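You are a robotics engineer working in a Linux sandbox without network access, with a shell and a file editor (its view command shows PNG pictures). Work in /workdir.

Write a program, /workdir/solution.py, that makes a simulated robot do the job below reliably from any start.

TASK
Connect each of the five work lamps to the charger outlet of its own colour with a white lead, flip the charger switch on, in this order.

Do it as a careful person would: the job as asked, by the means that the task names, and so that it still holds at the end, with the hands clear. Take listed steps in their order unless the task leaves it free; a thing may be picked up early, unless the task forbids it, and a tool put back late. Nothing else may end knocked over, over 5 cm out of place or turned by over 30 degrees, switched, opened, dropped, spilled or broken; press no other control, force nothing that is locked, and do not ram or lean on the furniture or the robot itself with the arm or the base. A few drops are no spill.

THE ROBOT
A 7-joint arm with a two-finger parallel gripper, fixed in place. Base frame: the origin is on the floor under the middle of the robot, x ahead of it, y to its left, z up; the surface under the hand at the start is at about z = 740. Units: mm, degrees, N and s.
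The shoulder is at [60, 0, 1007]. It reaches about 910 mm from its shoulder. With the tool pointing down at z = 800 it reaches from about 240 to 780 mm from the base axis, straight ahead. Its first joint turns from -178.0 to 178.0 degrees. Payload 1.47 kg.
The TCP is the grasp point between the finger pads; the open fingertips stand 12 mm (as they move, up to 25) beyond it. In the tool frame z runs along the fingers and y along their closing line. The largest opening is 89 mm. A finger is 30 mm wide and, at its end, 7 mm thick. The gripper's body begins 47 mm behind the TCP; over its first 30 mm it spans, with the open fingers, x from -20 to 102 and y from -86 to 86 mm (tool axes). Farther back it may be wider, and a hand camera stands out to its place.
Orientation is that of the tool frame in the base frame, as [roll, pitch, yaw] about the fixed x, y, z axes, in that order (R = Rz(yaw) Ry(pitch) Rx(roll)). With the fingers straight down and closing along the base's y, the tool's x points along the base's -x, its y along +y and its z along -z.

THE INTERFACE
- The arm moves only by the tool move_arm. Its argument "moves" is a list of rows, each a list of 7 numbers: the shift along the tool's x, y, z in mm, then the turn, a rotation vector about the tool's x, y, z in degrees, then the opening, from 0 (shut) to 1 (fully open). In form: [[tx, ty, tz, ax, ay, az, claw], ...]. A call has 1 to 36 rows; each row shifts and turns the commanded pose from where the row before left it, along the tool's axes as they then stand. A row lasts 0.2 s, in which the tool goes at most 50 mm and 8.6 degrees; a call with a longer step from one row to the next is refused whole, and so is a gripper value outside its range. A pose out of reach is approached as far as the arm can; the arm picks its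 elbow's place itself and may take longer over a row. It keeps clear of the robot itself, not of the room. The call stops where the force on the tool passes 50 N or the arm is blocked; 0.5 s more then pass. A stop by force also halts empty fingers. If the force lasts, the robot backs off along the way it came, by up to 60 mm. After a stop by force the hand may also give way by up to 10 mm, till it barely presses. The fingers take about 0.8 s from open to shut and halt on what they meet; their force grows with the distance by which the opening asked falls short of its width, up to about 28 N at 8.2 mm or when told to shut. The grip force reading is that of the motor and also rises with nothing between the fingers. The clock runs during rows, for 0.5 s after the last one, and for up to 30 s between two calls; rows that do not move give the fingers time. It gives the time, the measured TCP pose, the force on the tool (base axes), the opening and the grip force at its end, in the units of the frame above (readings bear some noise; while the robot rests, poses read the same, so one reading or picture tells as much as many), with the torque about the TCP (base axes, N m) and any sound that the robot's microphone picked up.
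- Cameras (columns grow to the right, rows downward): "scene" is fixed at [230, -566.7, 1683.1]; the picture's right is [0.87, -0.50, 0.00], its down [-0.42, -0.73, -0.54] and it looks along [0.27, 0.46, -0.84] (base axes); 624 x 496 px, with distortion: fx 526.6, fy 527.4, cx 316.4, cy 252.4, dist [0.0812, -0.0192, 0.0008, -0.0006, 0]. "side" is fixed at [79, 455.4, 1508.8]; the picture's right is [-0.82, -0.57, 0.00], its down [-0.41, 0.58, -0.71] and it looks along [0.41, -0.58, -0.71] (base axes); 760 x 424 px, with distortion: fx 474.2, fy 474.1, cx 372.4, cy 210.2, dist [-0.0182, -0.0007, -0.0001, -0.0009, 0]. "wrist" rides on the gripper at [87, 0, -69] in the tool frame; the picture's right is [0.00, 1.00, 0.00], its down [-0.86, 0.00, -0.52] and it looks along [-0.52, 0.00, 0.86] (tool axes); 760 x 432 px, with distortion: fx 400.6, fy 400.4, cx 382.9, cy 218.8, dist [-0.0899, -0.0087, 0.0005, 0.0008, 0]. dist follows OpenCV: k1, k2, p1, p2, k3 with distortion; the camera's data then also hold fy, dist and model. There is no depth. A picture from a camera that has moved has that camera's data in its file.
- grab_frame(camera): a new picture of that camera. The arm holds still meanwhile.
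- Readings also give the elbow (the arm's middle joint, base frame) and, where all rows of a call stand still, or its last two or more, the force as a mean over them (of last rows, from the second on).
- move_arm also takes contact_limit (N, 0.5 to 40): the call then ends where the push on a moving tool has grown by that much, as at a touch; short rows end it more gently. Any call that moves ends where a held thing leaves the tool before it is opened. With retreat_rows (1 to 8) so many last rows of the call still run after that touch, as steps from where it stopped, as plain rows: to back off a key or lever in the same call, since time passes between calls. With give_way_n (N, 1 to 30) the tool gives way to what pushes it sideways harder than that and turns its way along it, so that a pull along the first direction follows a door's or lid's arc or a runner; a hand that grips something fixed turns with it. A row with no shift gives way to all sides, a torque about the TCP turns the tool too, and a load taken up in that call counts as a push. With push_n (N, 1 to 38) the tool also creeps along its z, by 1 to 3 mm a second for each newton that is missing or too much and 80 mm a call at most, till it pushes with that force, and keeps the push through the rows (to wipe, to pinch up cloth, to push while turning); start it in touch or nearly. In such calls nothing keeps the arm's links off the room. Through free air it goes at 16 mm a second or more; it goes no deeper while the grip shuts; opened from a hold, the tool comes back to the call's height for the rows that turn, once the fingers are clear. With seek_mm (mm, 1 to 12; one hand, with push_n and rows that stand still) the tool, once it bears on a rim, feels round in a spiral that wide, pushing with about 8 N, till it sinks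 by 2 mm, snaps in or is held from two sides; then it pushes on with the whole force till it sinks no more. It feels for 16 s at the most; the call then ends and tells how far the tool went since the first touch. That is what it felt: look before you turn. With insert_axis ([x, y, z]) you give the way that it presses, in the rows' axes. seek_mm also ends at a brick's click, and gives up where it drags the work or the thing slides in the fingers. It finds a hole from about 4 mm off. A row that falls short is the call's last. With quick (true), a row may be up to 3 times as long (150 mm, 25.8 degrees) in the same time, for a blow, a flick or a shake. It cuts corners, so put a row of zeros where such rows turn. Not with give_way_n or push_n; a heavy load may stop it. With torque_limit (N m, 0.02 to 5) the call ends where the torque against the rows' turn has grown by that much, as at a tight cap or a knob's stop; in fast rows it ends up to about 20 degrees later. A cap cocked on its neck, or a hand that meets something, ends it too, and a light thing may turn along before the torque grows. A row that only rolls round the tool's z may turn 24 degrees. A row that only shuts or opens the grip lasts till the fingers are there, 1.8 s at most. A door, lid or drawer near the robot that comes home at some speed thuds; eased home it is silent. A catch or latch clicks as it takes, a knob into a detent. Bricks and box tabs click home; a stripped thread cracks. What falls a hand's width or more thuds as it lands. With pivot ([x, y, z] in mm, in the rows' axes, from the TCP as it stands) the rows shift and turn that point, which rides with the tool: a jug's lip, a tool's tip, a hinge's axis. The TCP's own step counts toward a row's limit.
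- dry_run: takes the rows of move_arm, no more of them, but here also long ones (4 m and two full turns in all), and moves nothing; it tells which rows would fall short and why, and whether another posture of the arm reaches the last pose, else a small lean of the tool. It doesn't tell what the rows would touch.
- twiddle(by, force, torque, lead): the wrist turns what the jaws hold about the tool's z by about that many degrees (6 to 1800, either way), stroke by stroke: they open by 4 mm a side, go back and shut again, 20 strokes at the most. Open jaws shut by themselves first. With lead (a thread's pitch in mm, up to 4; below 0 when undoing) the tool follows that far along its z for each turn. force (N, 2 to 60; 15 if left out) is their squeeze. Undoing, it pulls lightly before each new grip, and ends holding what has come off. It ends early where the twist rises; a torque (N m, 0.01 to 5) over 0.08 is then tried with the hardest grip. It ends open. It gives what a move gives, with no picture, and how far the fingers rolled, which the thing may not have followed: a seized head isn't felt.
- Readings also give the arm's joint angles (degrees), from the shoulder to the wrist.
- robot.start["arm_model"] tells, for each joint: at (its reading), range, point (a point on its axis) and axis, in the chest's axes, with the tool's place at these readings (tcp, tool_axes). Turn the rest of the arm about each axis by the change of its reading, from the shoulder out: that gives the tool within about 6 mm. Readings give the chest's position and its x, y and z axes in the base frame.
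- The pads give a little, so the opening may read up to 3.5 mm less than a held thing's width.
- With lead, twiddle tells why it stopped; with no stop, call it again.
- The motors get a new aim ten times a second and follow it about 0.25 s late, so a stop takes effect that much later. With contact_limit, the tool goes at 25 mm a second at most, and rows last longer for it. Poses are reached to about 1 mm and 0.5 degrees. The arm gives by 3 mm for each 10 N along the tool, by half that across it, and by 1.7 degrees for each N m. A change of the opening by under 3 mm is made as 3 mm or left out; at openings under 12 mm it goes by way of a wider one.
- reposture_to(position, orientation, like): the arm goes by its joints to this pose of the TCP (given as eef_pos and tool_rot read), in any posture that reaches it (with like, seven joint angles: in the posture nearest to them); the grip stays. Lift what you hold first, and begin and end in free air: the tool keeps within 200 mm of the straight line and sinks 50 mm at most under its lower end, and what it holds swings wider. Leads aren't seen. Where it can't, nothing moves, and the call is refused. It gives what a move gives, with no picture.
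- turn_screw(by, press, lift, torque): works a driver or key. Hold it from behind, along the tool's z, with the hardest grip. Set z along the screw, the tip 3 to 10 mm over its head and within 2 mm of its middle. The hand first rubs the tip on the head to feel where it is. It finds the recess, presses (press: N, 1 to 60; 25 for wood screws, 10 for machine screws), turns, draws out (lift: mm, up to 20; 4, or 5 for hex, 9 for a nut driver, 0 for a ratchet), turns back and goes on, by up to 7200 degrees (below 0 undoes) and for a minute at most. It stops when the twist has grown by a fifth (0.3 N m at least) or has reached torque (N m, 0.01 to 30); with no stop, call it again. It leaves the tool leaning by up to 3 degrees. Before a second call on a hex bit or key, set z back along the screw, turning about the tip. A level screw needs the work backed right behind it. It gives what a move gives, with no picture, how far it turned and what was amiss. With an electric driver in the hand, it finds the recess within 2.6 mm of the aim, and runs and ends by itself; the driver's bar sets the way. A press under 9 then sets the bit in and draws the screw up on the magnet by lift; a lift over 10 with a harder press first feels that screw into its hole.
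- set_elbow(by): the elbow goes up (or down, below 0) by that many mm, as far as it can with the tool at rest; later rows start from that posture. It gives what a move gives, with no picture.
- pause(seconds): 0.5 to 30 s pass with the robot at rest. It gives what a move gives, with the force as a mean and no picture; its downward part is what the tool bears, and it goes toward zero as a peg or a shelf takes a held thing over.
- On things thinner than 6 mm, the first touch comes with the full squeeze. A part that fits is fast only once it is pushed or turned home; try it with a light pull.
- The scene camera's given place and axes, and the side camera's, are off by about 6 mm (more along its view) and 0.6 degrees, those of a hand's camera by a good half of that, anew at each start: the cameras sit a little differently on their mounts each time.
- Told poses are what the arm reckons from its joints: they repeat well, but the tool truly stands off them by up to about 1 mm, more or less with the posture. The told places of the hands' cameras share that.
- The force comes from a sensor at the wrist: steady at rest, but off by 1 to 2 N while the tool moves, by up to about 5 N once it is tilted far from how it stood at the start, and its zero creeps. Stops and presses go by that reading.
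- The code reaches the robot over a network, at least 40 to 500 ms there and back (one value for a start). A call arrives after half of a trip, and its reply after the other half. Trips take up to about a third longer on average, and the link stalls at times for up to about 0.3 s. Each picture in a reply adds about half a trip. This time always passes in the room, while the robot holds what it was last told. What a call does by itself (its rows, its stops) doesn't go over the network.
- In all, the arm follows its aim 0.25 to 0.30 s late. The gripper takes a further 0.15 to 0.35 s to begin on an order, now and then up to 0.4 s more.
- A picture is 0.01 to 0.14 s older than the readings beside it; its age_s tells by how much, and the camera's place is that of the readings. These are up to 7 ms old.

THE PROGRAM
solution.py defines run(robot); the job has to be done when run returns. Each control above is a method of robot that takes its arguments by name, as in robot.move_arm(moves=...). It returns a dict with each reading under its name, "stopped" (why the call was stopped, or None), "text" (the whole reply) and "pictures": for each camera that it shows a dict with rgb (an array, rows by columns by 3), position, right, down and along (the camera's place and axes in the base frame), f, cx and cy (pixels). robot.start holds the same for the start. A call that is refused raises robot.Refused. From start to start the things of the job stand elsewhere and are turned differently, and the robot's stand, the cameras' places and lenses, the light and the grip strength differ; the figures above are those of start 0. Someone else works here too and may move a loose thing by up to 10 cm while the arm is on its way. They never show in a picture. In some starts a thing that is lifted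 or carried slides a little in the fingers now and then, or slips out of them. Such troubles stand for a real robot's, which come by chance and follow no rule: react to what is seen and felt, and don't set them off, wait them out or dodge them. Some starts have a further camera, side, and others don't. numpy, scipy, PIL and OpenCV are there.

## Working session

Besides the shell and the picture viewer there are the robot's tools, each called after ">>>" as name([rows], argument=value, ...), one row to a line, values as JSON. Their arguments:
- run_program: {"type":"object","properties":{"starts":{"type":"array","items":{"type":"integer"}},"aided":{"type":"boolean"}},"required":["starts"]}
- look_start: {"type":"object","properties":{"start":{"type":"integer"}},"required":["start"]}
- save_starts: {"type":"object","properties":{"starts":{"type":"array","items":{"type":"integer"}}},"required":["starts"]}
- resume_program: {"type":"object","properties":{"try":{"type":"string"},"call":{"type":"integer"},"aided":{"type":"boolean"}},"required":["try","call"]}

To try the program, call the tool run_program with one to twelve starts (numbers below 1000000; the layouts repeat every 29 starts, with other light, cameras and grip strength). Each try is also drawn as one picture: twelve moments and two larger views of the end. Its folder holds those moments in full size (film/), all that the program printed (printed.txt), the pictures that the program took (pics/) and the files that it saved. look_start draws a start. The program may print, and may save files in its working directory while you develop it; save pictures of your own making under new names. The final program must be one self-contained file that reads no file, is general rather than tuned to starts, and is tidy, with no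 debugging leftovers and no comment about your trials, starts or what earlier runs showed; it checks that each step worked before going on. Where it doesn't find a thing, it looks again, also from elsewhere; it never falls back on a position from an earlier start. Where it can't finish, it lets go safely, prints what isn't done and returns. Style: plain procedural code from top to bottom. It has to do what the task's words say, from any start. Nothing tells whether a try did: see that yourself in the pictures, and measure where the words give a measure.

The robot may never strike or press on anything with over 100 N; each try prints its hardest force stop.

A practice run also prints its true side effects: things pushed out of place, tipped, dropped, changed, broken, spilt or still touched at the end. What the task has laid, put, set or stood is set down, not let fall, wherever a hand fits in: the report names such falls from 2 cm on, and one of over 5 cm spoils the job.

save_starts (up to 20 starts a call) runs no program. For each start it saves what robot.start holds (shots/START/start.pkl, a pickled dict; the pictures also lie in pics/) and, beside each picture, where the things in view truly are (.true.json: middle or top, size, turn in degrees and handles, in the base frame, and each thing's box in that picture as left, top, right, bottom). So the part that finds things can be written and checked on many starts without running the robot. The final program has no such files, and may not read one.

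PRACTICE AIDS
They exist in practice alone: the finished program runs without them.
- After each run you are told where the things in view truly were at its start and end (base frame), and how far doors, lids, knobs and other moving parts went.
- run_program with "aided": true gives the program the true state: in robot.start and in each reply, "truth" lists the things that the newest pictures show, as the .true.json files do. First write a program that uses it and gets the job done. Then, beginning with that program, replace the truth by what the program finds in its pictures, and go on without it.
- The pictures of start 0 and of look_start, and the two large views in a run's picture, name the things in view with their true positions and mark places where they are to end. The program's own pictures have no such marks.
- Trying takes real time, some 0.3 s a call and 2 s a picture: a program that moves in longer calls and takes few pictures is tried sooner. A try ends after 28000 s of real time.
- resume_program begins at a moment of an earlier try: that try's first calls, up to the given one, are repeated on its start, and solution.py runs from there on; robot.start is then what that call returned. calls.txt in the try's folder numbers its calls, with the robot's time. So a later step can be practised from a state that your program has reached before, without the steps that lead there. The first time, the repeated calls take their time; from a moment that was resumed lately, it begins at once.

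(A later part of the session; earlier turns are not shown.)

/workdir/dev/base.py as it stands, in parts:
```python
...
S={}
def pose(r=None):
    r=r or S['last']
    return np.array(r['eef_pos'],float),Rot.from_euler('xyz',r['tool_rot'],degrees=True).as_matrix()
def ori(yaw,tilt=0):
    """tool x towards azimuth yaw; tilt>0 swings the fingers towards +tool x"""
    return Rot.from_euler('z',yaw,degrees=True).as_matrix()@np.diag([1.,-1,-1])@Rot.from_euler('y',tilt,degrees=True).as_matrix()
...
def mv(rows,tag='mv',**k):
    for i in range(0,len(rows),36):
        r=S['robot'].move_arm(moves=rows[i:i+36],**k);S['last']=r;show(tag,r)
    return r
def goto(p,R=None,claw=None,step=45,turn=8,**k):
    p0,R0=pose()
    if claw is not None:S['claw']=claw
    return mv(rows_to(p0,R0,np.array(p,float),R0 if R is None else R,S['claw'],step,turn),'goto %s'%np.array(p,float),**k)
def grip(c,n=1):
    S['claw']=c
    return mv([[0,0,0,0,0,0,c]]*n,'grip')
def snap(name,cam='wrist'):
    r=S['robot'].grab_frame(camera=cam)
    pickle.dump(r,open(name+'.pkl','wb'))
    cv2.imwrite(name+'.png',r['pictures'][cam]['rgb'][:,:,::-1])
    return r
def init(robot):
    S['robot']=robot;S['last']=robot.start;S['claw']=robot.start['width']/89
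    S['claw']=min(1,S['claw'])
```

```bash
cd /workdir; ls runs/003_start0 runs/003_start0/pics | head -70 | tr '\n' ' '; head -c 5500 runs/003_start0/printed.txt; cat > dev/sheet.py <<'E'
import sys,cv2,numpy as np,os
out=sys.argv[1];cols=int(sys.argv[2]);sc=float(sys.argv[3]);fs=sys.argv[4:]
ims=[]
for f in fs:
    im=cv2.imread(f)
    if im is None: print('missing',f);continue
    im=cv2.resize(im,None,fx=sc,fy=sc,interpolation=cv2.INTER_AREA if sc<1 else cv2.INTER_CUBIC)
    cv2.putText(im,os.path.basename(f)[:-4],(5,18),0,.6,(0,0,255),2);ims.append(im)
h=max(i.shape[0] for i in ims);w=max(i.shape[1] for i in ims)
ims=[cv2.copyMakeBorder(i,0,h-i.shape[0],0,w-i.shape[1],0) for i in ims]
while len(ims)%cols: ims.append(np.zeros((h,w,3),np.uint8))
cv2.imwrite(out,np.vstack([np.hstack(ims[r:r+cols]) for r in range(0,len(ims),cols)]))
E
cd runs/003_start0; python3 ../../dev/sheet.py ../../view/s.jpg 2 1 a2.png a4.png a5.png a7.png a9.png b1.png b2.png b4s.png
```

```text
runs/003_start0: a1.pkl a1.png a2.pkl a2.png a3.pkl a3.png a4.pkl a4.png a5.pkl a5.png a6.pkl a6.png a7.pkl a7.png a8.pkl a8.png a9.pkl a9.png b1.pkl b1.png b2.pkl b2.png b2c.pkl b2c.png b2s.pkl b2s.png b3.pkl b3.png b4.pkl b4.png b4s.pkl b4s.png calls.txt film film.png pics printed.txt solution.py  runs/003_start0/pics: 000_scene.json 000_scene.png 000_side.json 000_side.png 000_wrist.json 000_wrist.png 002_wrist.json 002_wrist.png 004_wrist.json 004_wrist.png 007_wrist.json 007_wrist.png 009_wrist.json 009_wrist.png 011_wrist.json 011_wrist.png 013_wrist.json 013_wrist.png 016_wrist.json 016_wrist.png 018_wrist.json 018_wrist.png 020_wrist.json 020_wrist.png 024_wrist.json 024_wrist.png 026_wrist.json 026_wrist.png 027_side.json goto [540. 130. 880.] t 2.0 [538.9, 130.1, 879.5] [180.0, -0.2, -179.9] F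 [0.0, 0.5, 0.2] T [-0.06, -0.01, 0.0] w 88.8 0.1 q [132, -28, -110, 117, -31, 57, -143] None
    ["joints allow a turn about the tool's z of: [330.0, -50.0]"]
dict_keys(['stopped', 'text', 't', 'eef_pos', 'tool_rot', 'force', 'ft_torque', 'width', 'gripper_force', 'joint angles', 'elbow', "joints allow a turn about the tool's z of", 'chest position', 'chest axes', 'truth', 'pictures']) dict_keys([])
dict_keys(['stopped', 'text', 'taken', 'truth', 'pictures']) taken
goto [620. 130. 830.] t 4.3 [620.6, 130.1, 831.9] [-180.0, 0.0, 180.0] F [-0.1, 0.1, -0.1] T [-0.01, -0.02, 0.0] w 88.8 0.0 q [149, -43, -125, 99, -41, 60, -142] None
    ["joints allow a turn about the tool's z of: [330.0, -40.0]"]
goto [620.  60. 830.] t 6.3 [620.7, 59.8, 829.4] [-180.0, 0.0, 180.0] F [0.0, 0.2, 0.1] T [-0.01, 0.01, -0.01] w 88.8 0.0 q [140, -42, -125, 102, -40, 58, -149] None
    ["joints allow a turn about the tool's z of: [340.0, -30.0]"]
goto [620. -30. 830.] t 7.7 [619.8, -30.2, 828.8] [179.9, 0.0, 180.0] F [-0.1, -0.2, 0.1] T [0.03, 0.0, 0.0] w 88.8 0.1 q [131, -41, -125, 103, -40, 58, -158] None
    ["joints allow a turn about the tool's z of: [350.0, -30.0]"]
goto [ 620. -110.  830.] t 9.1 [619.7, -109.7, 830.4] [179.9, 0.0, 180.0] F [-0.1, 0.3, 0.3] T [-0.05, 0.0, -0.01] w 88.8 0.2 q [125, -42, -126, 100, -39, 59, -167] None
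    ["joints allow a turn about the tool's z of: [360.0, -20.0]"]
goto [ 620. -190.  830.] t 10.5 [620.2, -190.3, 830.5] [179.9, 0.0, 180.0] F [-0.4, -0.2, 0.3] T [0.03, -0.06, 0.0] w 88.8 0.0 q [119, -47, -125, 94, -43, 62, -174] None
    ["joints allow a turn about the tool's z of: [360.0, -10.0]"]
goto [ 620. -300.  830.] t 12.3 [619.6, -300.0, 830.3] [-179.9, 0.0, 179.9] F [0.1, 0.2, -0.1] T [-0.01, 0.01, 0.0] w 88.8 0.1 q [108, -78, -93, 78, -78, 89, -175] None
    ["joints allow a turn about the tool's z of: [360.0, 0.0]"]
goto [ 620. -110.  900.] t 14.9 [620.2, -111.7, 900.5] [-179.9, 0.0, 179.9] F [0.1, 0.1, 0.1] T [-0.01, 0.02, 0.0] w 88.8 0.1 q [113, -71, -86, 93, -71, 93, -153] None
    ["joints allow a turn about the tool's z of: [350.0, -20.0]"]
goto [ 720. -176.  900.] t 17.1 [719.8, -174.7, 900.5] [-179.9, 0.0, 180.0] F [-0.2, 0.6, 0.1] T [-0.08, -0.03, 0.0] w 88.8 0.1 q [136, -73, -95, 51, -74, 97, -172] None
    ["joints allow a turn about the tool's z of: [350.0, 0.0]"]
goto [500. 130. 900.] t 20.6 [501.2, 129.8, 900.1] [-179.9, 0.0, 179.9] F [-0.3, -0.1, 0.1] T [0.01, -0.05, -0.01] w 88.8 0.0 q [120, -67, -80, 120, -65, 87, -119] None
    ["joints allow a turn about the tool's z of: [330.0, -60.0]"]
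goto [510. 130. 800.] t 21.8 [509.0, 130.4, 799.1] [-179.9, -0.1, 180.0] F [0.0, -0.2, 0.0] T [0.03, 0.01, 0.01] w 88.8 0.0 q [123, -72, -92, 122, -76, 79, -117] None
    ["joints allow a turn about the tool's z of: [330.0, -60.0]"]
grip t 24.6 [509.0, 130.0, 799.3] [-179.9, 0.0, 180.0] F [0.0, 0.1, 0.1] T [-0.01, 0.02, 0.01] w 11.8 0.1 q [123, -72, -92, 122, -76, 79, -117] None
    ['mean force: [0.06, 0.11, 0.2]', "joints allow a turn about the tool's z of: [330.0, -60.0]"]
grip t 26.4 [508.9, 130.2, 799.4] [-179.9, 0.0, 180.0] F [0.0, 0.0, 0.1] T [0.02, 0.01, 0.0] w 0.0 22.2 q [123, -72, -92, 122, -76, 79, -117] None
    ['mean force: [0.01, -0.01, 0.19]', "joints allow a turn about the tool's z of: [330.0, -60.0]"]
goto [400.   0. 800.] t 28.1 [399.1, 0.5, 800.2] [-180.0, 0.1, 180.0] F [-0.3, -0.4, 0.3] T [0.04, -0.03, 0.0] w 0.0 22.4 q [85, -75, -84, 148, -77, 80, -127] None
    ["joints allow a turn about the tool's z of: [340.0, -50.0]"]
goto [400.   0. 740.] t 30.5 [401.0, -0.4, 764.2] [-179.9, 0.0, 180.0] F [-0.1, 0.1, 0.9] T [0.0, -0.01, 0.0] w 0.0 22.6 q [87, -74, -92, 148, -83, 76, -126] stopped in row 2: the force on the tool changed by as much as was asked; the commanded pose now lies on the row's line, as far along as the tool got
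    ["joints allow a turn about the tool's z of: [350.0, -50.0]", "stopped in row 2: the force on the tool changed by as much as was asked; the commanded pose now lies on the row's line, as far along as the tool got"]
goto [400.   0. 800.] t 32.3 [399.7, 0.2, 799.8] [-179.9, 0.0, 179.9] F [-0.1, 0.2, 0.1] T [-0.03, -0.02, 0.0] w 26.6 0.1 q [85, -73, -84, 148, -76, 78, -128] None
    ["joints allow a turn about the tool's z of: [340.0, -50.0]"]
goto [400.   0. 740.] t 34.7 [399.5, 0.8, 764.9] [-179.9, 0.0, 180.0] F [-0.3, 0.2, 0.6] T [0.01, 0.0, 0.02] w 26.6 0.5 q [86, -74, -91, 148, -82, 76, -126] stopped in row 2: the force on the tool changed by as much as was asked; the commanded pose now lies on the row's line, as far along as the tool got
    ["joints allow a turn about the tool's z of: [350.0, -50.0]", "stopped in row 2: the force on the tool changed by as much as was asked; the commanded pose now lies on the row's line, as far along as the tool got"]
goto [400.   0. 800.] t 36.0 [400.1, -0.6, 799.8] [-179.9, 0.0, 180.0] F [-0.1, -0.2, -0.1] T [0.02, -0.01, -0.01] w 12.9 0.1 q [85, -72, -85, 148, -76, 78, -128] None
    ["joints allow a turn about the tool's z of: [340.0, -50.0]"]
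goto [400.   0. 740.] t 38.5 [400.5, 0.5, 765.4] [-180.0, 0.0, 180.0] F [-0.4, 0.2, 0.8] T [-0.01, -0.01, 0.01] w 12.9 0.0 q [87, -73, -91, 148, -82, 75, -126] stopped in row 2: the force on the tool changed by as much as was asked; the commanded pose now lies on the row's line, as far along as the tool got
    ["joints allow a turn about the tool's z of: [350.0, -50.0]", "stopp
```

View /workdir/view/s.jpg

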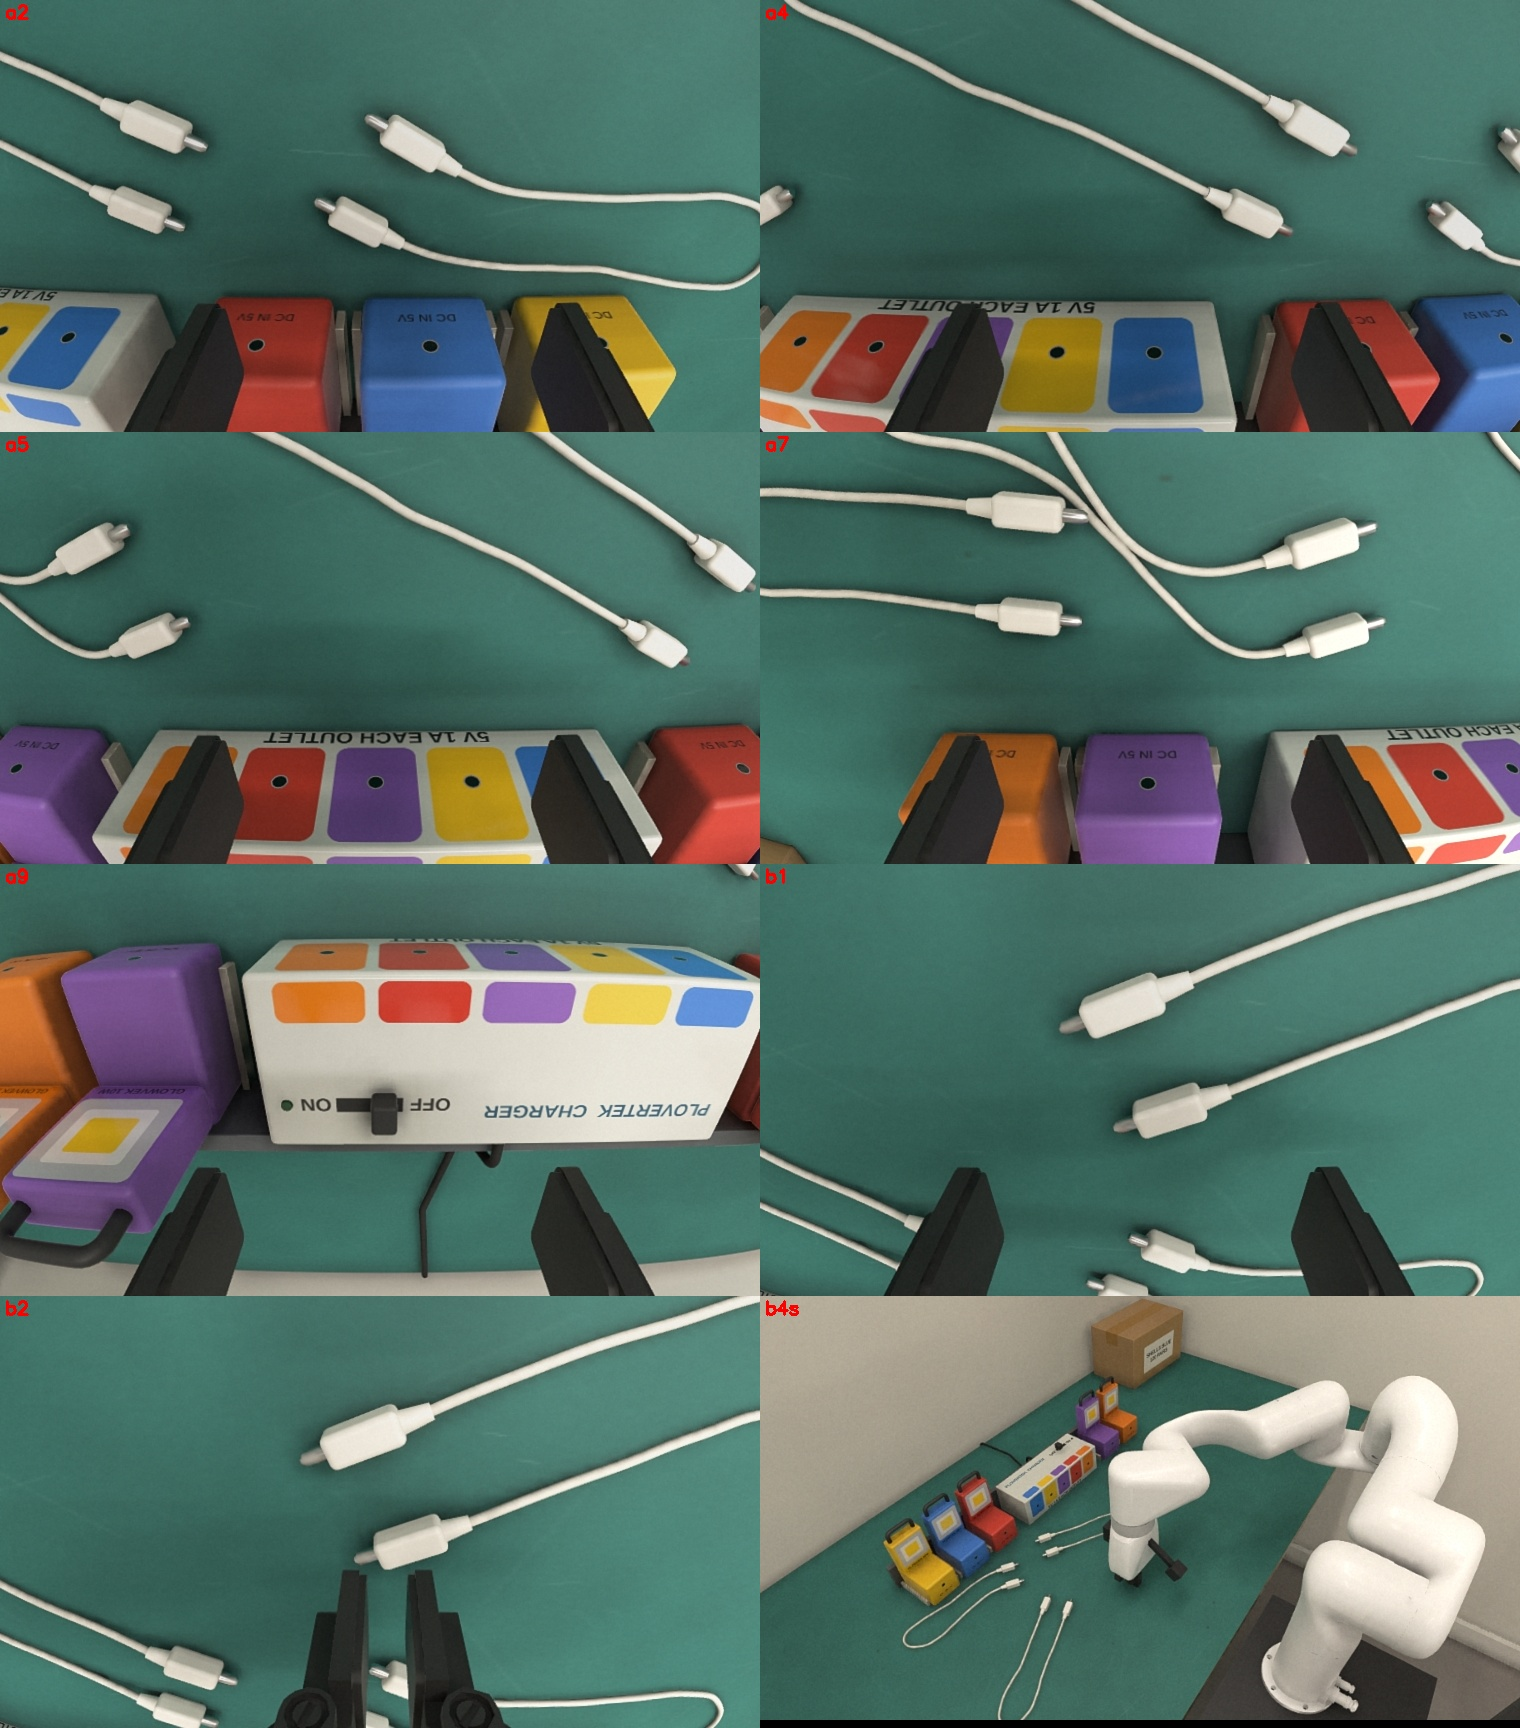

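```bash
cd /workdir; cat > dev/cam.py <<'E'
import numpy as np, cv2, pickle
np.set_printoptions(precision=1,suppress=True,linewidth=170)
def load(f,cam=None):
    r=pickle.load(open(f,'rb'));p=r['pictures'];return p[cam] if cam else next(iter(p.values()))
def KD(c): return np.array([[c['f'],0,c['cx']],[0,c['fy'],c['cy']],[0,0,1.]]),np.array(c['dist'],float)
def RC(c):
    R=np.array([c['right'],c['down'],c['along']],float);u,_,v=np.linalg.svd(R);return u@v
def proj(c,P):
    P=np.asarray(P,float);q=(P.reshape(-1,3)-c['position'])@RC(c).T
    K,D=KD(c);return cv2.projectPoints(q,np.zeros(3),np.zeros(3),K,D)[0].reshape(P.shape[:-1]+(2,))
def ray(c,uv):
    K,D=KD(c);n=cv2.undistortPointsIter(np.asarray(uv,float).reshape(-1,1,2),K,D,None,None,(3,30,1e-9)).reshape(-1,2)
    d=np.c_[n,np.ones(len(n))]@RC(c);return (d/np.linalg.norm(d,axis=1)[:,None]).reshape(np.shape(uv)[:-1]+(3,))
def onz(c,uv,z):
    d=ray(c,uv);return c['position']+d*((z-c['position'][2])/d[...,2])[...,None]
def onx(c,uv,x):
    d=ray(c,uv);return c['position']+d*((x-c['position'][0])/d[...,0])[...,None]
def tri(obs):
    A=np.zeros((3,3));b=np.zeros(3)
    for c,uv in obs:
        d=ray(c,uv);M=np.eye(3)-np.outer(d,d);A+=M;b+=M@c['position']
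    P=np.linalg.solve(A,b);return P,[np.round(proj(c,P)-uv,1).tolist() for c,uv in obs]
def holes(c):
    g=c['rgb'].max(2).astype(np.float32)
    bg=cv2.morphologyEx(g,cv2.MORPH_CLOSE,cv2.getStructuringElement(cv2.MORPH_ELLIPSE,(25,25)))
    m=(g<0.5*bg).astype(np.uint8);n,l,s,ce=cv2.connectedComponentsWithStats(m)
    return [(ce[i],s[i]) for i in range(1,n) if 15<s[i,4]<400 and s[i,4]>0.55*s[i,2]*s[i,3] and 0.7<s[i,2]/s[i,3]<3]
E
cd dev; python3 -c "
from cam import *
C={n:load(f'../runs/003_start0/{n}.pkl') for n in ['a1','a2','a3','a4','a5','a6','a7','a8','a9','b1']}
H={}
for n,c in C.items():
  for uv,s in holes(c):
    P=onx(c,uv,690)
    if 765<P[2]<790 or n=='a9':
        k=[k for k in H if abs(k-P[1])<10]
        if abs(P[2]-775)<15: H.setdefault(k[0] if k else round(P[1]),[]).append((c,uv))
for k in sorted(H):
    if len(H[k])>1: print(k,*tri(H[k]))
c=C['a9']
print('charger top',onz(c,np.array([[243,110],[272,279],[714,275]]),808))
print('top labels',onz(c,np.array([[272,120],[365,158],[378,120],[470,158],[483,120],[572,158]]),808))
print('knob,led',onz(c,np.array([[385,250]]),826),onz(c,np.array([[287,241]]),808))
c=C['b1'];print(onz(c,np.array([[300,165],[326,160],[403,130],[433,116]]),746))
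"; cd ../runs/003_start0; python3 - <<'E'
import cv2,numpy as np
a=cv2.imread('a2.png')[270:432,300:560];b=cv2.imread('b1.png')[90:252,270:530];c=cv2.imread('a9.png')[170:332,200:460];d=cv2.imread('b3.png')[270:432,250:510]
cv2.imwrite('../../view/s.jpg',cv2.resize(np.vstack([np.hstack([a,b]),np.hstack([c,d])]),None,fx=3,fy=3,interpolation=cv2.INTER_CUBIC))
E
```

```text
-313 [ 678.6 -298.2  776.3] [[0.0, -0.2], [-0.0, 0.2]]
-172 [ 678.  -156.5  776.7] [[0.0, 0.2], [-0.0, -0.4]]
-161 [ 677.7 -157.   776.8] [[0.0, -0.1], [0.0, 0.2]]
-126 [ 684.4 -120.   771.3] [[0.1, -0.1], [-0.2, 0.1]]
-80 [678.6 -69.2 776. ] [[0.6, 0.2], [-0.7, 0.2], [0.2, -0.2], [-0.4, -0.4]]
-66 [677.  -69.3 777.1] [[-0.0, -0.2], [0.0, 0.2]]
68 [677.4  71.9 776.8] [[0.3, 0.3], [-0.2, -0.4], [-0.2, -0.1]]
153 [676.4 151.5 777.4] [[0.3, 0.2], [-0.4, -0.2]]
charger top [[ 679.3 -232.3  808. ]
 [ 768.7 -232.7  808. ]
 [ 768.4   11.9  808. ]]
top labels [[ 683.7 -220.6  808. ]
 [ 700.9 -182.2  808. ]
 [ 684.  -176.5  808. ]
 [ 700.8 -136.5  808. ]
 [ 683.8 -132.9  808. ]
 [ 700.3  -90.9  808. ]]
knob,led [[ 737.  -173.5  826. ]] [[ 744.5 -221.6  808. ]]
[[476.3 102.7 746. ]
 [474.6 111.5 746. ]
 [464.3 136.7 746. ]
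 [459.8 145.9 746. ]]
```

View /workdir/view/s.jpg

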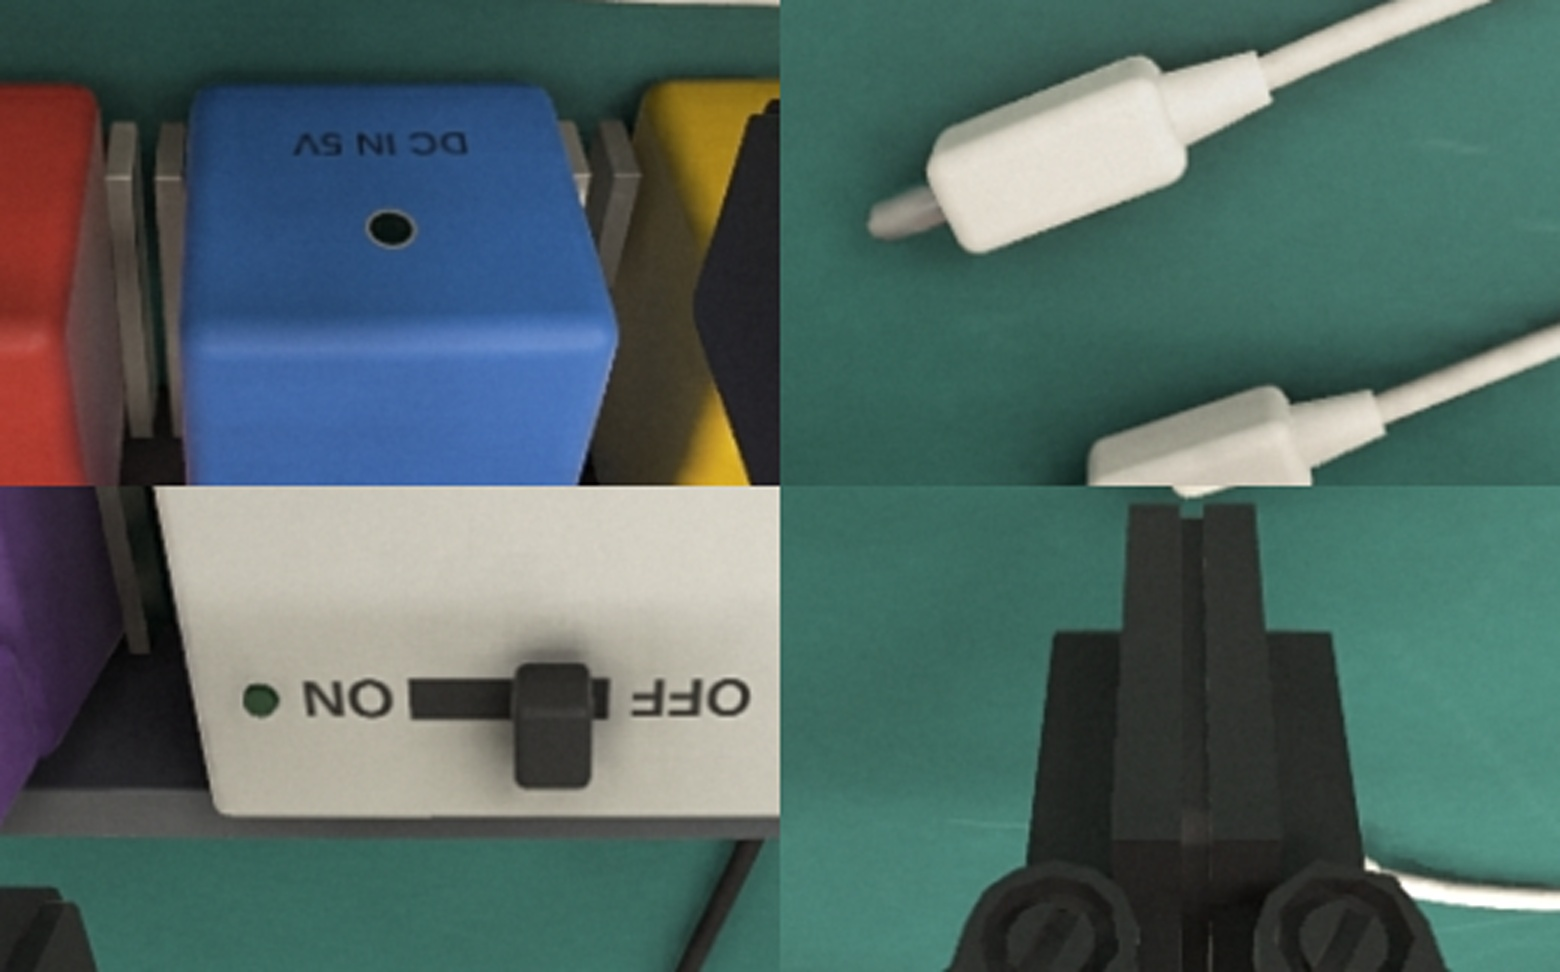

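```bash
cd /workdir/dev; python3 -c "
from cam import *
c=load('../runs/003_start0/a2.pkl')
for t,r in [((365,121),(461,171)),((315,204),(403,242))]:
    P=onz(c,np.array([t,r]),746);d=P[0]-P[1];print(P.mean(0),np.linalg.norm(d),np.degrees(np.arctan2(d[1],d[0])))
import json
for s in range(29):
    th={}
    for cn in ('scene','side','wrist'):
        for t in json.load(open(f'../shots/{s}/pics/000_{cn}.true.json'))['things']: th[(t['name'],tuple(t['centre']))]=t
    P=np.array([t['centre'] for t in th.values() if 'plug' in t['name']]);d=np.hypot(P[:,0]-60,P[:,1])
    st=pickle.load(open(f'../shots/{s}/start.pkl','rb'))
    print(s,np.sort(d)[[0,-3,-2,-1]],st['pictures']['scene']['position'],st['pictures']['side']['position'],st['pictures']['wrist']['f'])
"
cat > e2.py <<'E'
def run(robot):
    init(robot)
    c=np.array([589,141.,0]);az=-123.
    d=np.array([np.cos(np.radians(az)),np.sin(np.radians(az)),0]);g=c-6*d
    goto(g+[0,0,850],ori(az+180+60),0.33)
    goto(g+[0,0,800],ori(az+180));snap('c0')
    goto(g+[0,0,772]);snap('c1')
    goto(g+[0,0,760],contact_limit=3)
    z=pose()[0][2]
    goto(g+[0,0,z+1.5])
    grip(0.0,2);snap('c2')
    goto(g+[0,0,830]);snap('c3');snap('c3s','side')
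    goto([600,151.5,830],ori(180));
    goto([620,151.5,z+30.5]);snap('c4');snap('c4s','side')
    goto([640,151.5,z+30.5]);snap('c5')
    print([t for t in S['robot'].grab_frame(camera='wrist')['truth']])
E
cat base.py e2.py > ../solution.py
```

```text
[593.8 143.4 746. ] 45.73874884473098 -118.20039839670736
[630.9 120.1 746. ] 44.60183881860499 -117.17333780071246
0 [422.3 595.9 607.7 647.7] [ 230.  -566.7 1683.1] [  79.   455.4 1508.8] 400.6
1 [368.1 597.2 598.  620.4] [ 192.   388.6 1624.4] [ -72.7  804.6 2189.5] 400.6
2 [364.  570.6 615.6 656. ] [ 190.9  442.8 1593.6] [-105.8  958.4 2055.7] 400.6
3 [365.  585.8 618.8 636.7] [ 408.9  490.5 1660.1] [ 371.8 -625.8 1662.2] 400.6
4 [409.5 572.6 601.5 628.2] [ 410.1  704.5 1459.3] [ 296.7  166.7 1808.8] 400.6
5 [393.1 575.9 597.1 615.8] [ 244.7  404.1 1684.8] [ -38.6 -718.5 1102.9] 400.6
6 [365.6 584.2 587.  626.1] [ 224.5  561.7 1955.6] [ 566.5 -448.2 1805.8] 400.6
7 [329.7 576.9 579.7 613.5] [ 333.1  487.6 1634. ] [ 189.   944.6 2210.9] 400.6
8 [358.6 641.6 650.7 675.4] [-140.8 -541.4 1507.2] [ 412.8  562.9 1506.8] 400.6
9 [308.  514.9 633.  670.1] [  13.  -671.9 1496.6] [ 240.9  420.9 1639.8] 400.6
10 [360.2 565.7 653.9 696.9] [ 258.6  432.7 1631.5] [  59.6  898.3 2184.7] 400.6
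11 [430.7 606.7 637.5 644.2] [ 191.6  634.5 1445.9] [  90.1  834.1 2285.3] 400.6
12 [378.1 596.8 618.9 661.6] [ -20.  -719.8 1905.9] [ 153.4  663.7 1240.7] 400.6
13 [303.4 575.9 636.  665.7] [  -6.6  719.8 1712. ] [ 294.4 -823.4 1500.8] 400.6
14 [352.4 545.8 603.7 647.5] [-108.5  755.7 2210. ] [ 443.    70.4 1824.1] 400.6
15 [387.1 603.9 606.2 650. ] [  29.  -617.1 1435.8] [ 456.8  -46.  1835.1] 400.6
16 [369.8 597.2 613.8 629.2] [  34.3 -717.2 1471.4] [ 416.9  620.7 1471.2] 400.6
17 [346.6 562.  638.  672.4] [-221.4 1111.2 1733.4] [ 368.7 -649.7 1669.7] 400.6
18 [332.7 588.7 597.7 613. ] [  42.9  641.2 1833.9] [ 340.4 -704.4 1576. ] 400.6
19 [356.3 572.4 633.2 658. ] [ 437.6  418.5 1698. ] [ 399.1 -244.1 1845.2] 400.6
20 [335.7 514.3 549.5 586. ] [ 173.8 -753.2 1440.5] [ 435.6  -52.9 1840. ] 400.6
21 [408.3 623.1 624.1 667. ] [  71.   559.3 1403.7] [ 478.   121.9 1827.2] 400.6
22 [318.  529.3 598.8 639.7] [ 290.1 -768.9 1550.7] [ -34.5  992.  1173.9] 400.6
23 [340.  616.3 654.7 659.8] [ 167.4  814.9 1765.1] [-438.4 1133.7 1521.1] 400.6
24 [406.2 551.6 555.5 590.3] [  64.6 -647.4 1486.2] [ 159.2  521.  1486.2] 400.6
25 [431.4 578.7 580.5 597.6] [ 259.6  406.  1649.1] [ 267.1 -773.7 1463. ] 400.6
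26 [367.2 535.  561.1 562. ] [ 285.1 -584.3 1669.8] [ 113.  1102.3 2017.5] 400.6
27 [348.1 578.3 589.6 633.9] [ 192.9 -721.6 1484.9] [ 113.2  638.8 1268.7] 400.6
28 [303.1 564.7 598.1 629.5] [ 371.1  645.  1415.5] [ 354.4 -760.1 1501.6] 400.6
```

```bash
cd /workdir/dev; sed -i 's/az=-123./az=-118./' e2.py; sed -i "s/^    if extra: print.*/    extra=[l for l in extra if not l.startswith('joints allow') and l!=r['stopped']]\n    if extra: print('   ',extra)/" base.py; cat base.py e2.py > ../solution.py
```

```text
(no output)
```

>>> run_program(starts=[0], aided=true)

```text
start 0: the program ran to its end; ended at 18 s after 19 calls; force stops 0; side effects: ch lead1 a is still touched; picture: runs/004_start0/film.png
truly, at the start (base frame, mm): charging lead middle [438.0, 249.0, 742.0]; charging plug middle [464.0, 123.0, 746.0], turned -84.0 degrees; charging plug middle [505.0, 139.0, 746.0], turned -56.0 degrees; charging lead middle [640.0, 249.0, 742.0]; charging plug middle [589.0, 141.0, 746.0], turned 12.0 degrees; charging plug middle [627.0, 118.0, 746.0], turned 74.0 degrees; charging lead middle [543.0, -87.0, 742.0]; charging plug middle [580.0, 36.0, 746.0], turned -108.0 degrees; charging plug middle [619.0, 16.0, 746.0], turned -127.0 degrees; charging lead middle [555.0, -328.0, 742.0]; charging plug middle [573.0, -232.0, 746.0], turned -163.0 degrees; charging plug middle [615.0, -217.0, 746.0], turned 57.0 degrees; charging lead middle [567.0, -473.0, 742.0]; charging plug middle [561.0, -344.0, 746.0], turned -172.0 degrees; charging plug middle [605.0, -350.0, 746.0], turned -107.0 degrees; charger switch middle [739.0, -176.0, 818.0], slid to 0.0 (shut 0.0, open 14.0)
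truly, at the end (base frame, mm): charging lead middle [438.0, 249.0, 742.0]; charging plug middle [464.0, 123.0, 746.0], turned -84.0 degrees; charging plug middle [505.0, 139.0, 746.0], turned -56.0 degrees; charging lead middle [570.0, 216.0, 747.0]; charging plug middle [645.0, 150.0, 774.0], turned 166.0 degrees; charging plug middle [627.0, 117.0, 746.0], turned -43.0 degrees; charging lead middle [543.0, -87.0, 742.0]; charging plug middle [580.0, 36.0, 746.0], turned -108.0 degrees; charging plug middle [619.0, 16.0, 746.0], turned -127.0 degrees; charging lead middle [555.0, -328.0, 742.0]; charging plug middle [573.0, -232.0, 746.0], turned -163.0 degrees; charging plug middle [615.0, -217.0, 746.0], turned 57.0 degrees; charging lead middle [567.0, -473.0, 742.0]; charging plug middle [561.0, -344.0, 746.0], turned -172.0 degrees; charging plug middle [605.0, -350.0, 746.0], turned -107.0 degrees; charger switch middle [739.0, -176.0, 818.0], slid to 0.0 (shut 0.0, open 14.0)
truly, parts that move: charger switch slides from 0 (shut) to 14 (open) mm: 0 at the start, 0 to 0 on the way, 0 at the end
 249.0, 742.0], 'corners': [[394.0, 329.0, 742.0], [456.0, 142.0, 746.0], [497.0, 158.0, 746.0], [420.0, 339.0, 742.0]], 'top_z': 746.0}, {'name': 'charging plug', 'centre': [464.0, 123.0, 746.0], 'size': [12.0, 12.0, 46.0], 'yaw': -84.0, 'tilt': 90, 'foot_top_z': [740.0, 752.0]}, {'name': 'charging plug', 'centre': [505.0, 139.0, 746.0], 'size': [12.0, 12.0, 46.0], 'yaw': -56.0, 'tilt': 90, 'foot_top_z': [740.0, 752.0]}, {'name': 'charging lead', 'centre': [570.0, 216.0, 747.0], 'corners': [[505.0, 267.0, 742.0], [634.0, 137.0, 746.0], [639.0, 158.0, 743.0], [529.0, 294.0, 742.0]], 'top_z': 773.0}, {'name': 'charging plug', 'centre': [645.0, 150.0, 774.0], 'size':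 [12.0, 12.0, 46.0], 'yaw': 166.0, 'tilt': 90, 'foot_top_z': [767.0, 780.0]}, {'name': 'charging plug', 'centre': [627.0, 117.0, 746.0], 'size': [12.0, 12.0, 46.0], 'yaw': -43.0, 'tilt': 90, 'foot_top_z': [740.0, 752.0]}, {'name': 'charging lead', 'centre': [543.0, -87.0, 742.0], 'corners': [[486.0, -162.0, 742.0], [516.0, -174.0, 742.0], [610.0, -3.0, 746.0], [571.0, 17.0, 746.0]], 'top_z': 746.0}, {'name': 'charging plug', 'centre': [580.0, 36.0, 746.0], 'size': [12.0, 12.0, 46.0], 'yaw': -108.0, 'tilt': 90, 'foot_top_z': [740.0, 752.0]}, {'name': 'charging plug', 'centre': [619.0, 16.0, 746.0], 'size': [12.0, 12.0, 46.0], 'yaw': -127.0, 'tilt': 90, 'foot_top_z': [740.0, 752.0]}, {'name': 'charging lead', 'centre': [555.0, -328.0, 742.0], 'corners': [[488.0, -392.0, 742.0], [509.0, -407.0, 742.0], [626.0, -248.0, 744.0], [622.0, -236.0, 746.0]], 'top_z': 746.0}, {'name': 'charging plug', 'centre': [573.0, -232.0, 746.0], 'size': [12.0, 12.0, 46.0], 'yaw': -163.0, 'tilt': 90, 'foot_top_z': [740.0, 752.0]}, {'name': 'charging plug', 'centre': [615.0, -217.0, 746.0], 'size': [12.0, 12.0, 46.0], 'yaw': 57.0, 'tilt': 90, 'foot_top_z': [740.0, 752.0]}, {'name': 'charging lead', 'centre': [567.0, -473.0, 742.0], 'corners': [[539.0, -562.0, 742.0], [571.0, -564.0, 742.0], [602.0, -371.0, 746.0], [559.0, -365.0, 746.0]], 'top_z': 746.0}, {'name': 'charging plug', 'centre': [561.0, -344.0, 746.0], 'size': [12.0, 12.0, 46.0], 'yaw': -172.0, 'tilt': 90, 'foot_top_z': [740.0, 752.0]}, {'name': 'charging plug', 'centre': [605.0, -350.0, 746.0], 'size': [12.0, 12.0, 46.0], 'yaw': -107.0, 'tilt': 90, 'foot_top_z': [740.0, 752.0]}, {'name': 'charger switch', 'centre': [739.0, -176.0, 818.0], 'handles': [[739.0, -176.0, 820.0]], 'moves': 'slides', 'axis': [0.0, -1.0, 0.0], 'now': 0.0, 'shut_open':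 [0.0, 14.0]}]
```

```bash
cd /workdir/runs/004_start0; cut -c1-260 printed.txt | head -20; cat calls.txt | cut -c1-80 | tail -4; python3 ../../dev/sheet.py ../../view/s.jpg 2 1 c1.png c2.png c3.png c4.png c5.png c4s.png
```

```text
goto [591.8 146.3 850. ] t 2.3 [591.7, 146.0, 849.7] [-179.7, 0.0, 122.1] F [-0.8, -0.8, -0.3] T [0.12, -0.13, -0.01] w 29.6 0.1 q [150, -35, -127, 105, -33, 57, -85] None
goto [591.8 146.3 800. ] t 4.6 [592.4, 146.5, 799.5] [180.0, -0.2, 62.0] F [-0.2, 0.0, 0.2] T [0.0, -0.04, -0.01] w 29.6 0.0 q [157, -37, -136, 107, -33, 50, -25] None
goto [591.8 146.3 772. ] t 5.7 [591.2, 146.9, 772.3] [179.9, -0.2, 62.2] F [-0.2, 0.0, -0.2] T [0.02, -0.02, 0.0] w 29.6 0.1 q [158, -40, -138, 107, -36, 47, -23] None
goto [591.8 146.3 760. ] t 7.3 [592.3, 146.1, 765.0] [-180.0, -0.1, 62.2] F [-0.1, 0.2, 0.8] T [-0.02, 0.05, 0.0] w 29.6 0.1 q [158, -41, -138, 107, -37, 46, -23] stopped in row 1: the force on the tool changed by as much as was asked; the commanded pose now l
goto [591.8 146.3 766.5] t 8.1 [591.2, 146.3, 765.7] [179.9, -0.2, 62.2] F [-0.1, -0.4, -0.1] T [0.07, -0.01, 0.0] w 29.6 0.0 q [158, -41, -138, 107, -37, 46, -23] None
grip t 9.8 [591.2, 146.5, 766.7] [179.9, -0.2, 62.2] F [-0.1, -0.1, 0.1] T [0.02, -0.01, -0.01] w 11.8 27.7 q [158, -41, -138, 107, -37, 46, -23] None
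    ['mean force: [0.02, -0.12, 0.11]']
goto [591.8 146.3 830. ] t 11.0 [591.5, 145.4, 829.6] [-180.0, -0.1, 62.1] F [0.4, 0.0, -0.3] T [0.01, 0.07, 0.0] w 11.8 27.7 q [154, -34, -133, 106, -31, 53, -26] None
goto [600.  151.5 830. ] t 15.1 [601.1, 152.0, 829.9] [179.9, 0.2, 180.0] F [-0.3, -0.1, 0.0] T [0.03, -0.06, -0.01] w 11.8 28.1 q [143, -49, -114, 102, -50, 64, -133] None
goto [620.  151.5 795.5] t 15.9 [619.8, 151.9, 795.7] [179.9, 0.2, 179.9] F [-1.0, 0.1, 0.7] T [0.0, -0.15, 0.0] w 11.8 27.9 q [148, -54, -119, 98, -53, 62, -134] None
goto [640.  151.5 795.5] t 17.2 [639.5, 150.5, 794.5] [-180.0, 0.1, 179.9] F [-0.2, 0.3, 0.1] T [-0.03, -0.05, -0.01] w 11.8 28.3 q [150, -56, -120, 92, -53, 64, -136] None
[{'name': 'charging lead', 'centre': [438.0, 249.0, 742.0], 'corners': [[394.0, 329.0, 742.0], [456.0, 142.0, 746.0], [497.0, 158.0, 746.0], [420.0, 339.0, 742.0]], 'top_z': 746.0}, {'name': 'charging plug', 'centre': [464.0, 123.0, 746.0], 'size': [12.0, 12.0
16 16.3 s grab_frame
17 17.2 s move_arm
18 17.3 s grab_frame
19 17.5 s grab_frame
```

View /workdir/view/s.jpg

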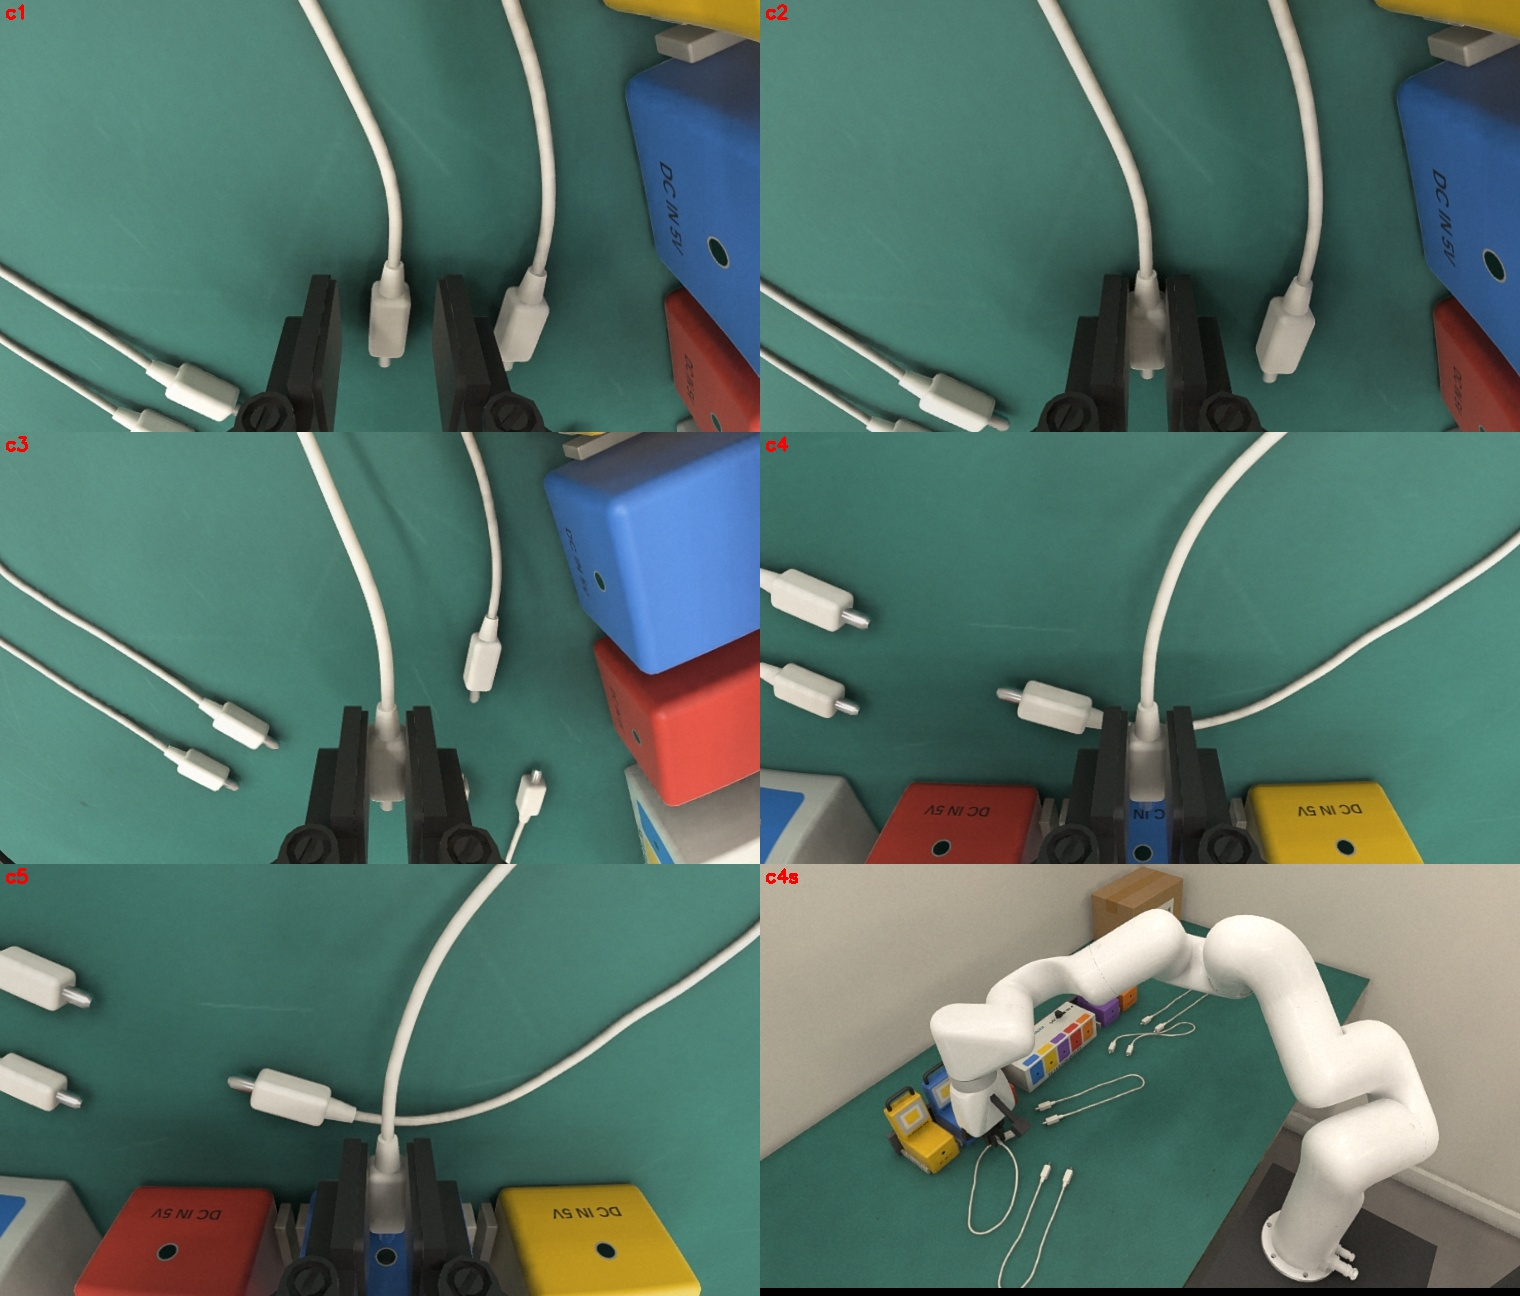

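```bash
cd /workdir/dev; cat > e3.py <<'E'
def plugs(r):
    return [(t['centre'],t['yaw'],t['tilt']) for t in r['truth'] if 'plug' in t['name'] and t['centre'][2]>750]
def run(robot):
    S['robot']=robot;S['claw']=0.
    mv([[0,0,0,0,0,0,0]])
    goto([640,151,795.5])
    r=mv([[-2,0,0,0,0,0,0]]*12,contact_limit=4)
    print(plugs(snap('d0')))
    for i in range(10):
        r=mv([[-1.5,0,0,0,0,0,0],[0]*7,[0]*7])
        if abs(r['force'][0])>35:break
    print(plugs(snap('d1')))
    grip(0.25,2)
    print(plugs(snap('d2')))
    mv([[0,0,-30,0,0,0,.25]]*2)
    print(plugs(snap('d3')))
    goto([600,151,850],claw=1.)
    print(plugs(snap('d4')))
E
cat base.py e3.py > ../solution.py
```

```text
(no output)
```

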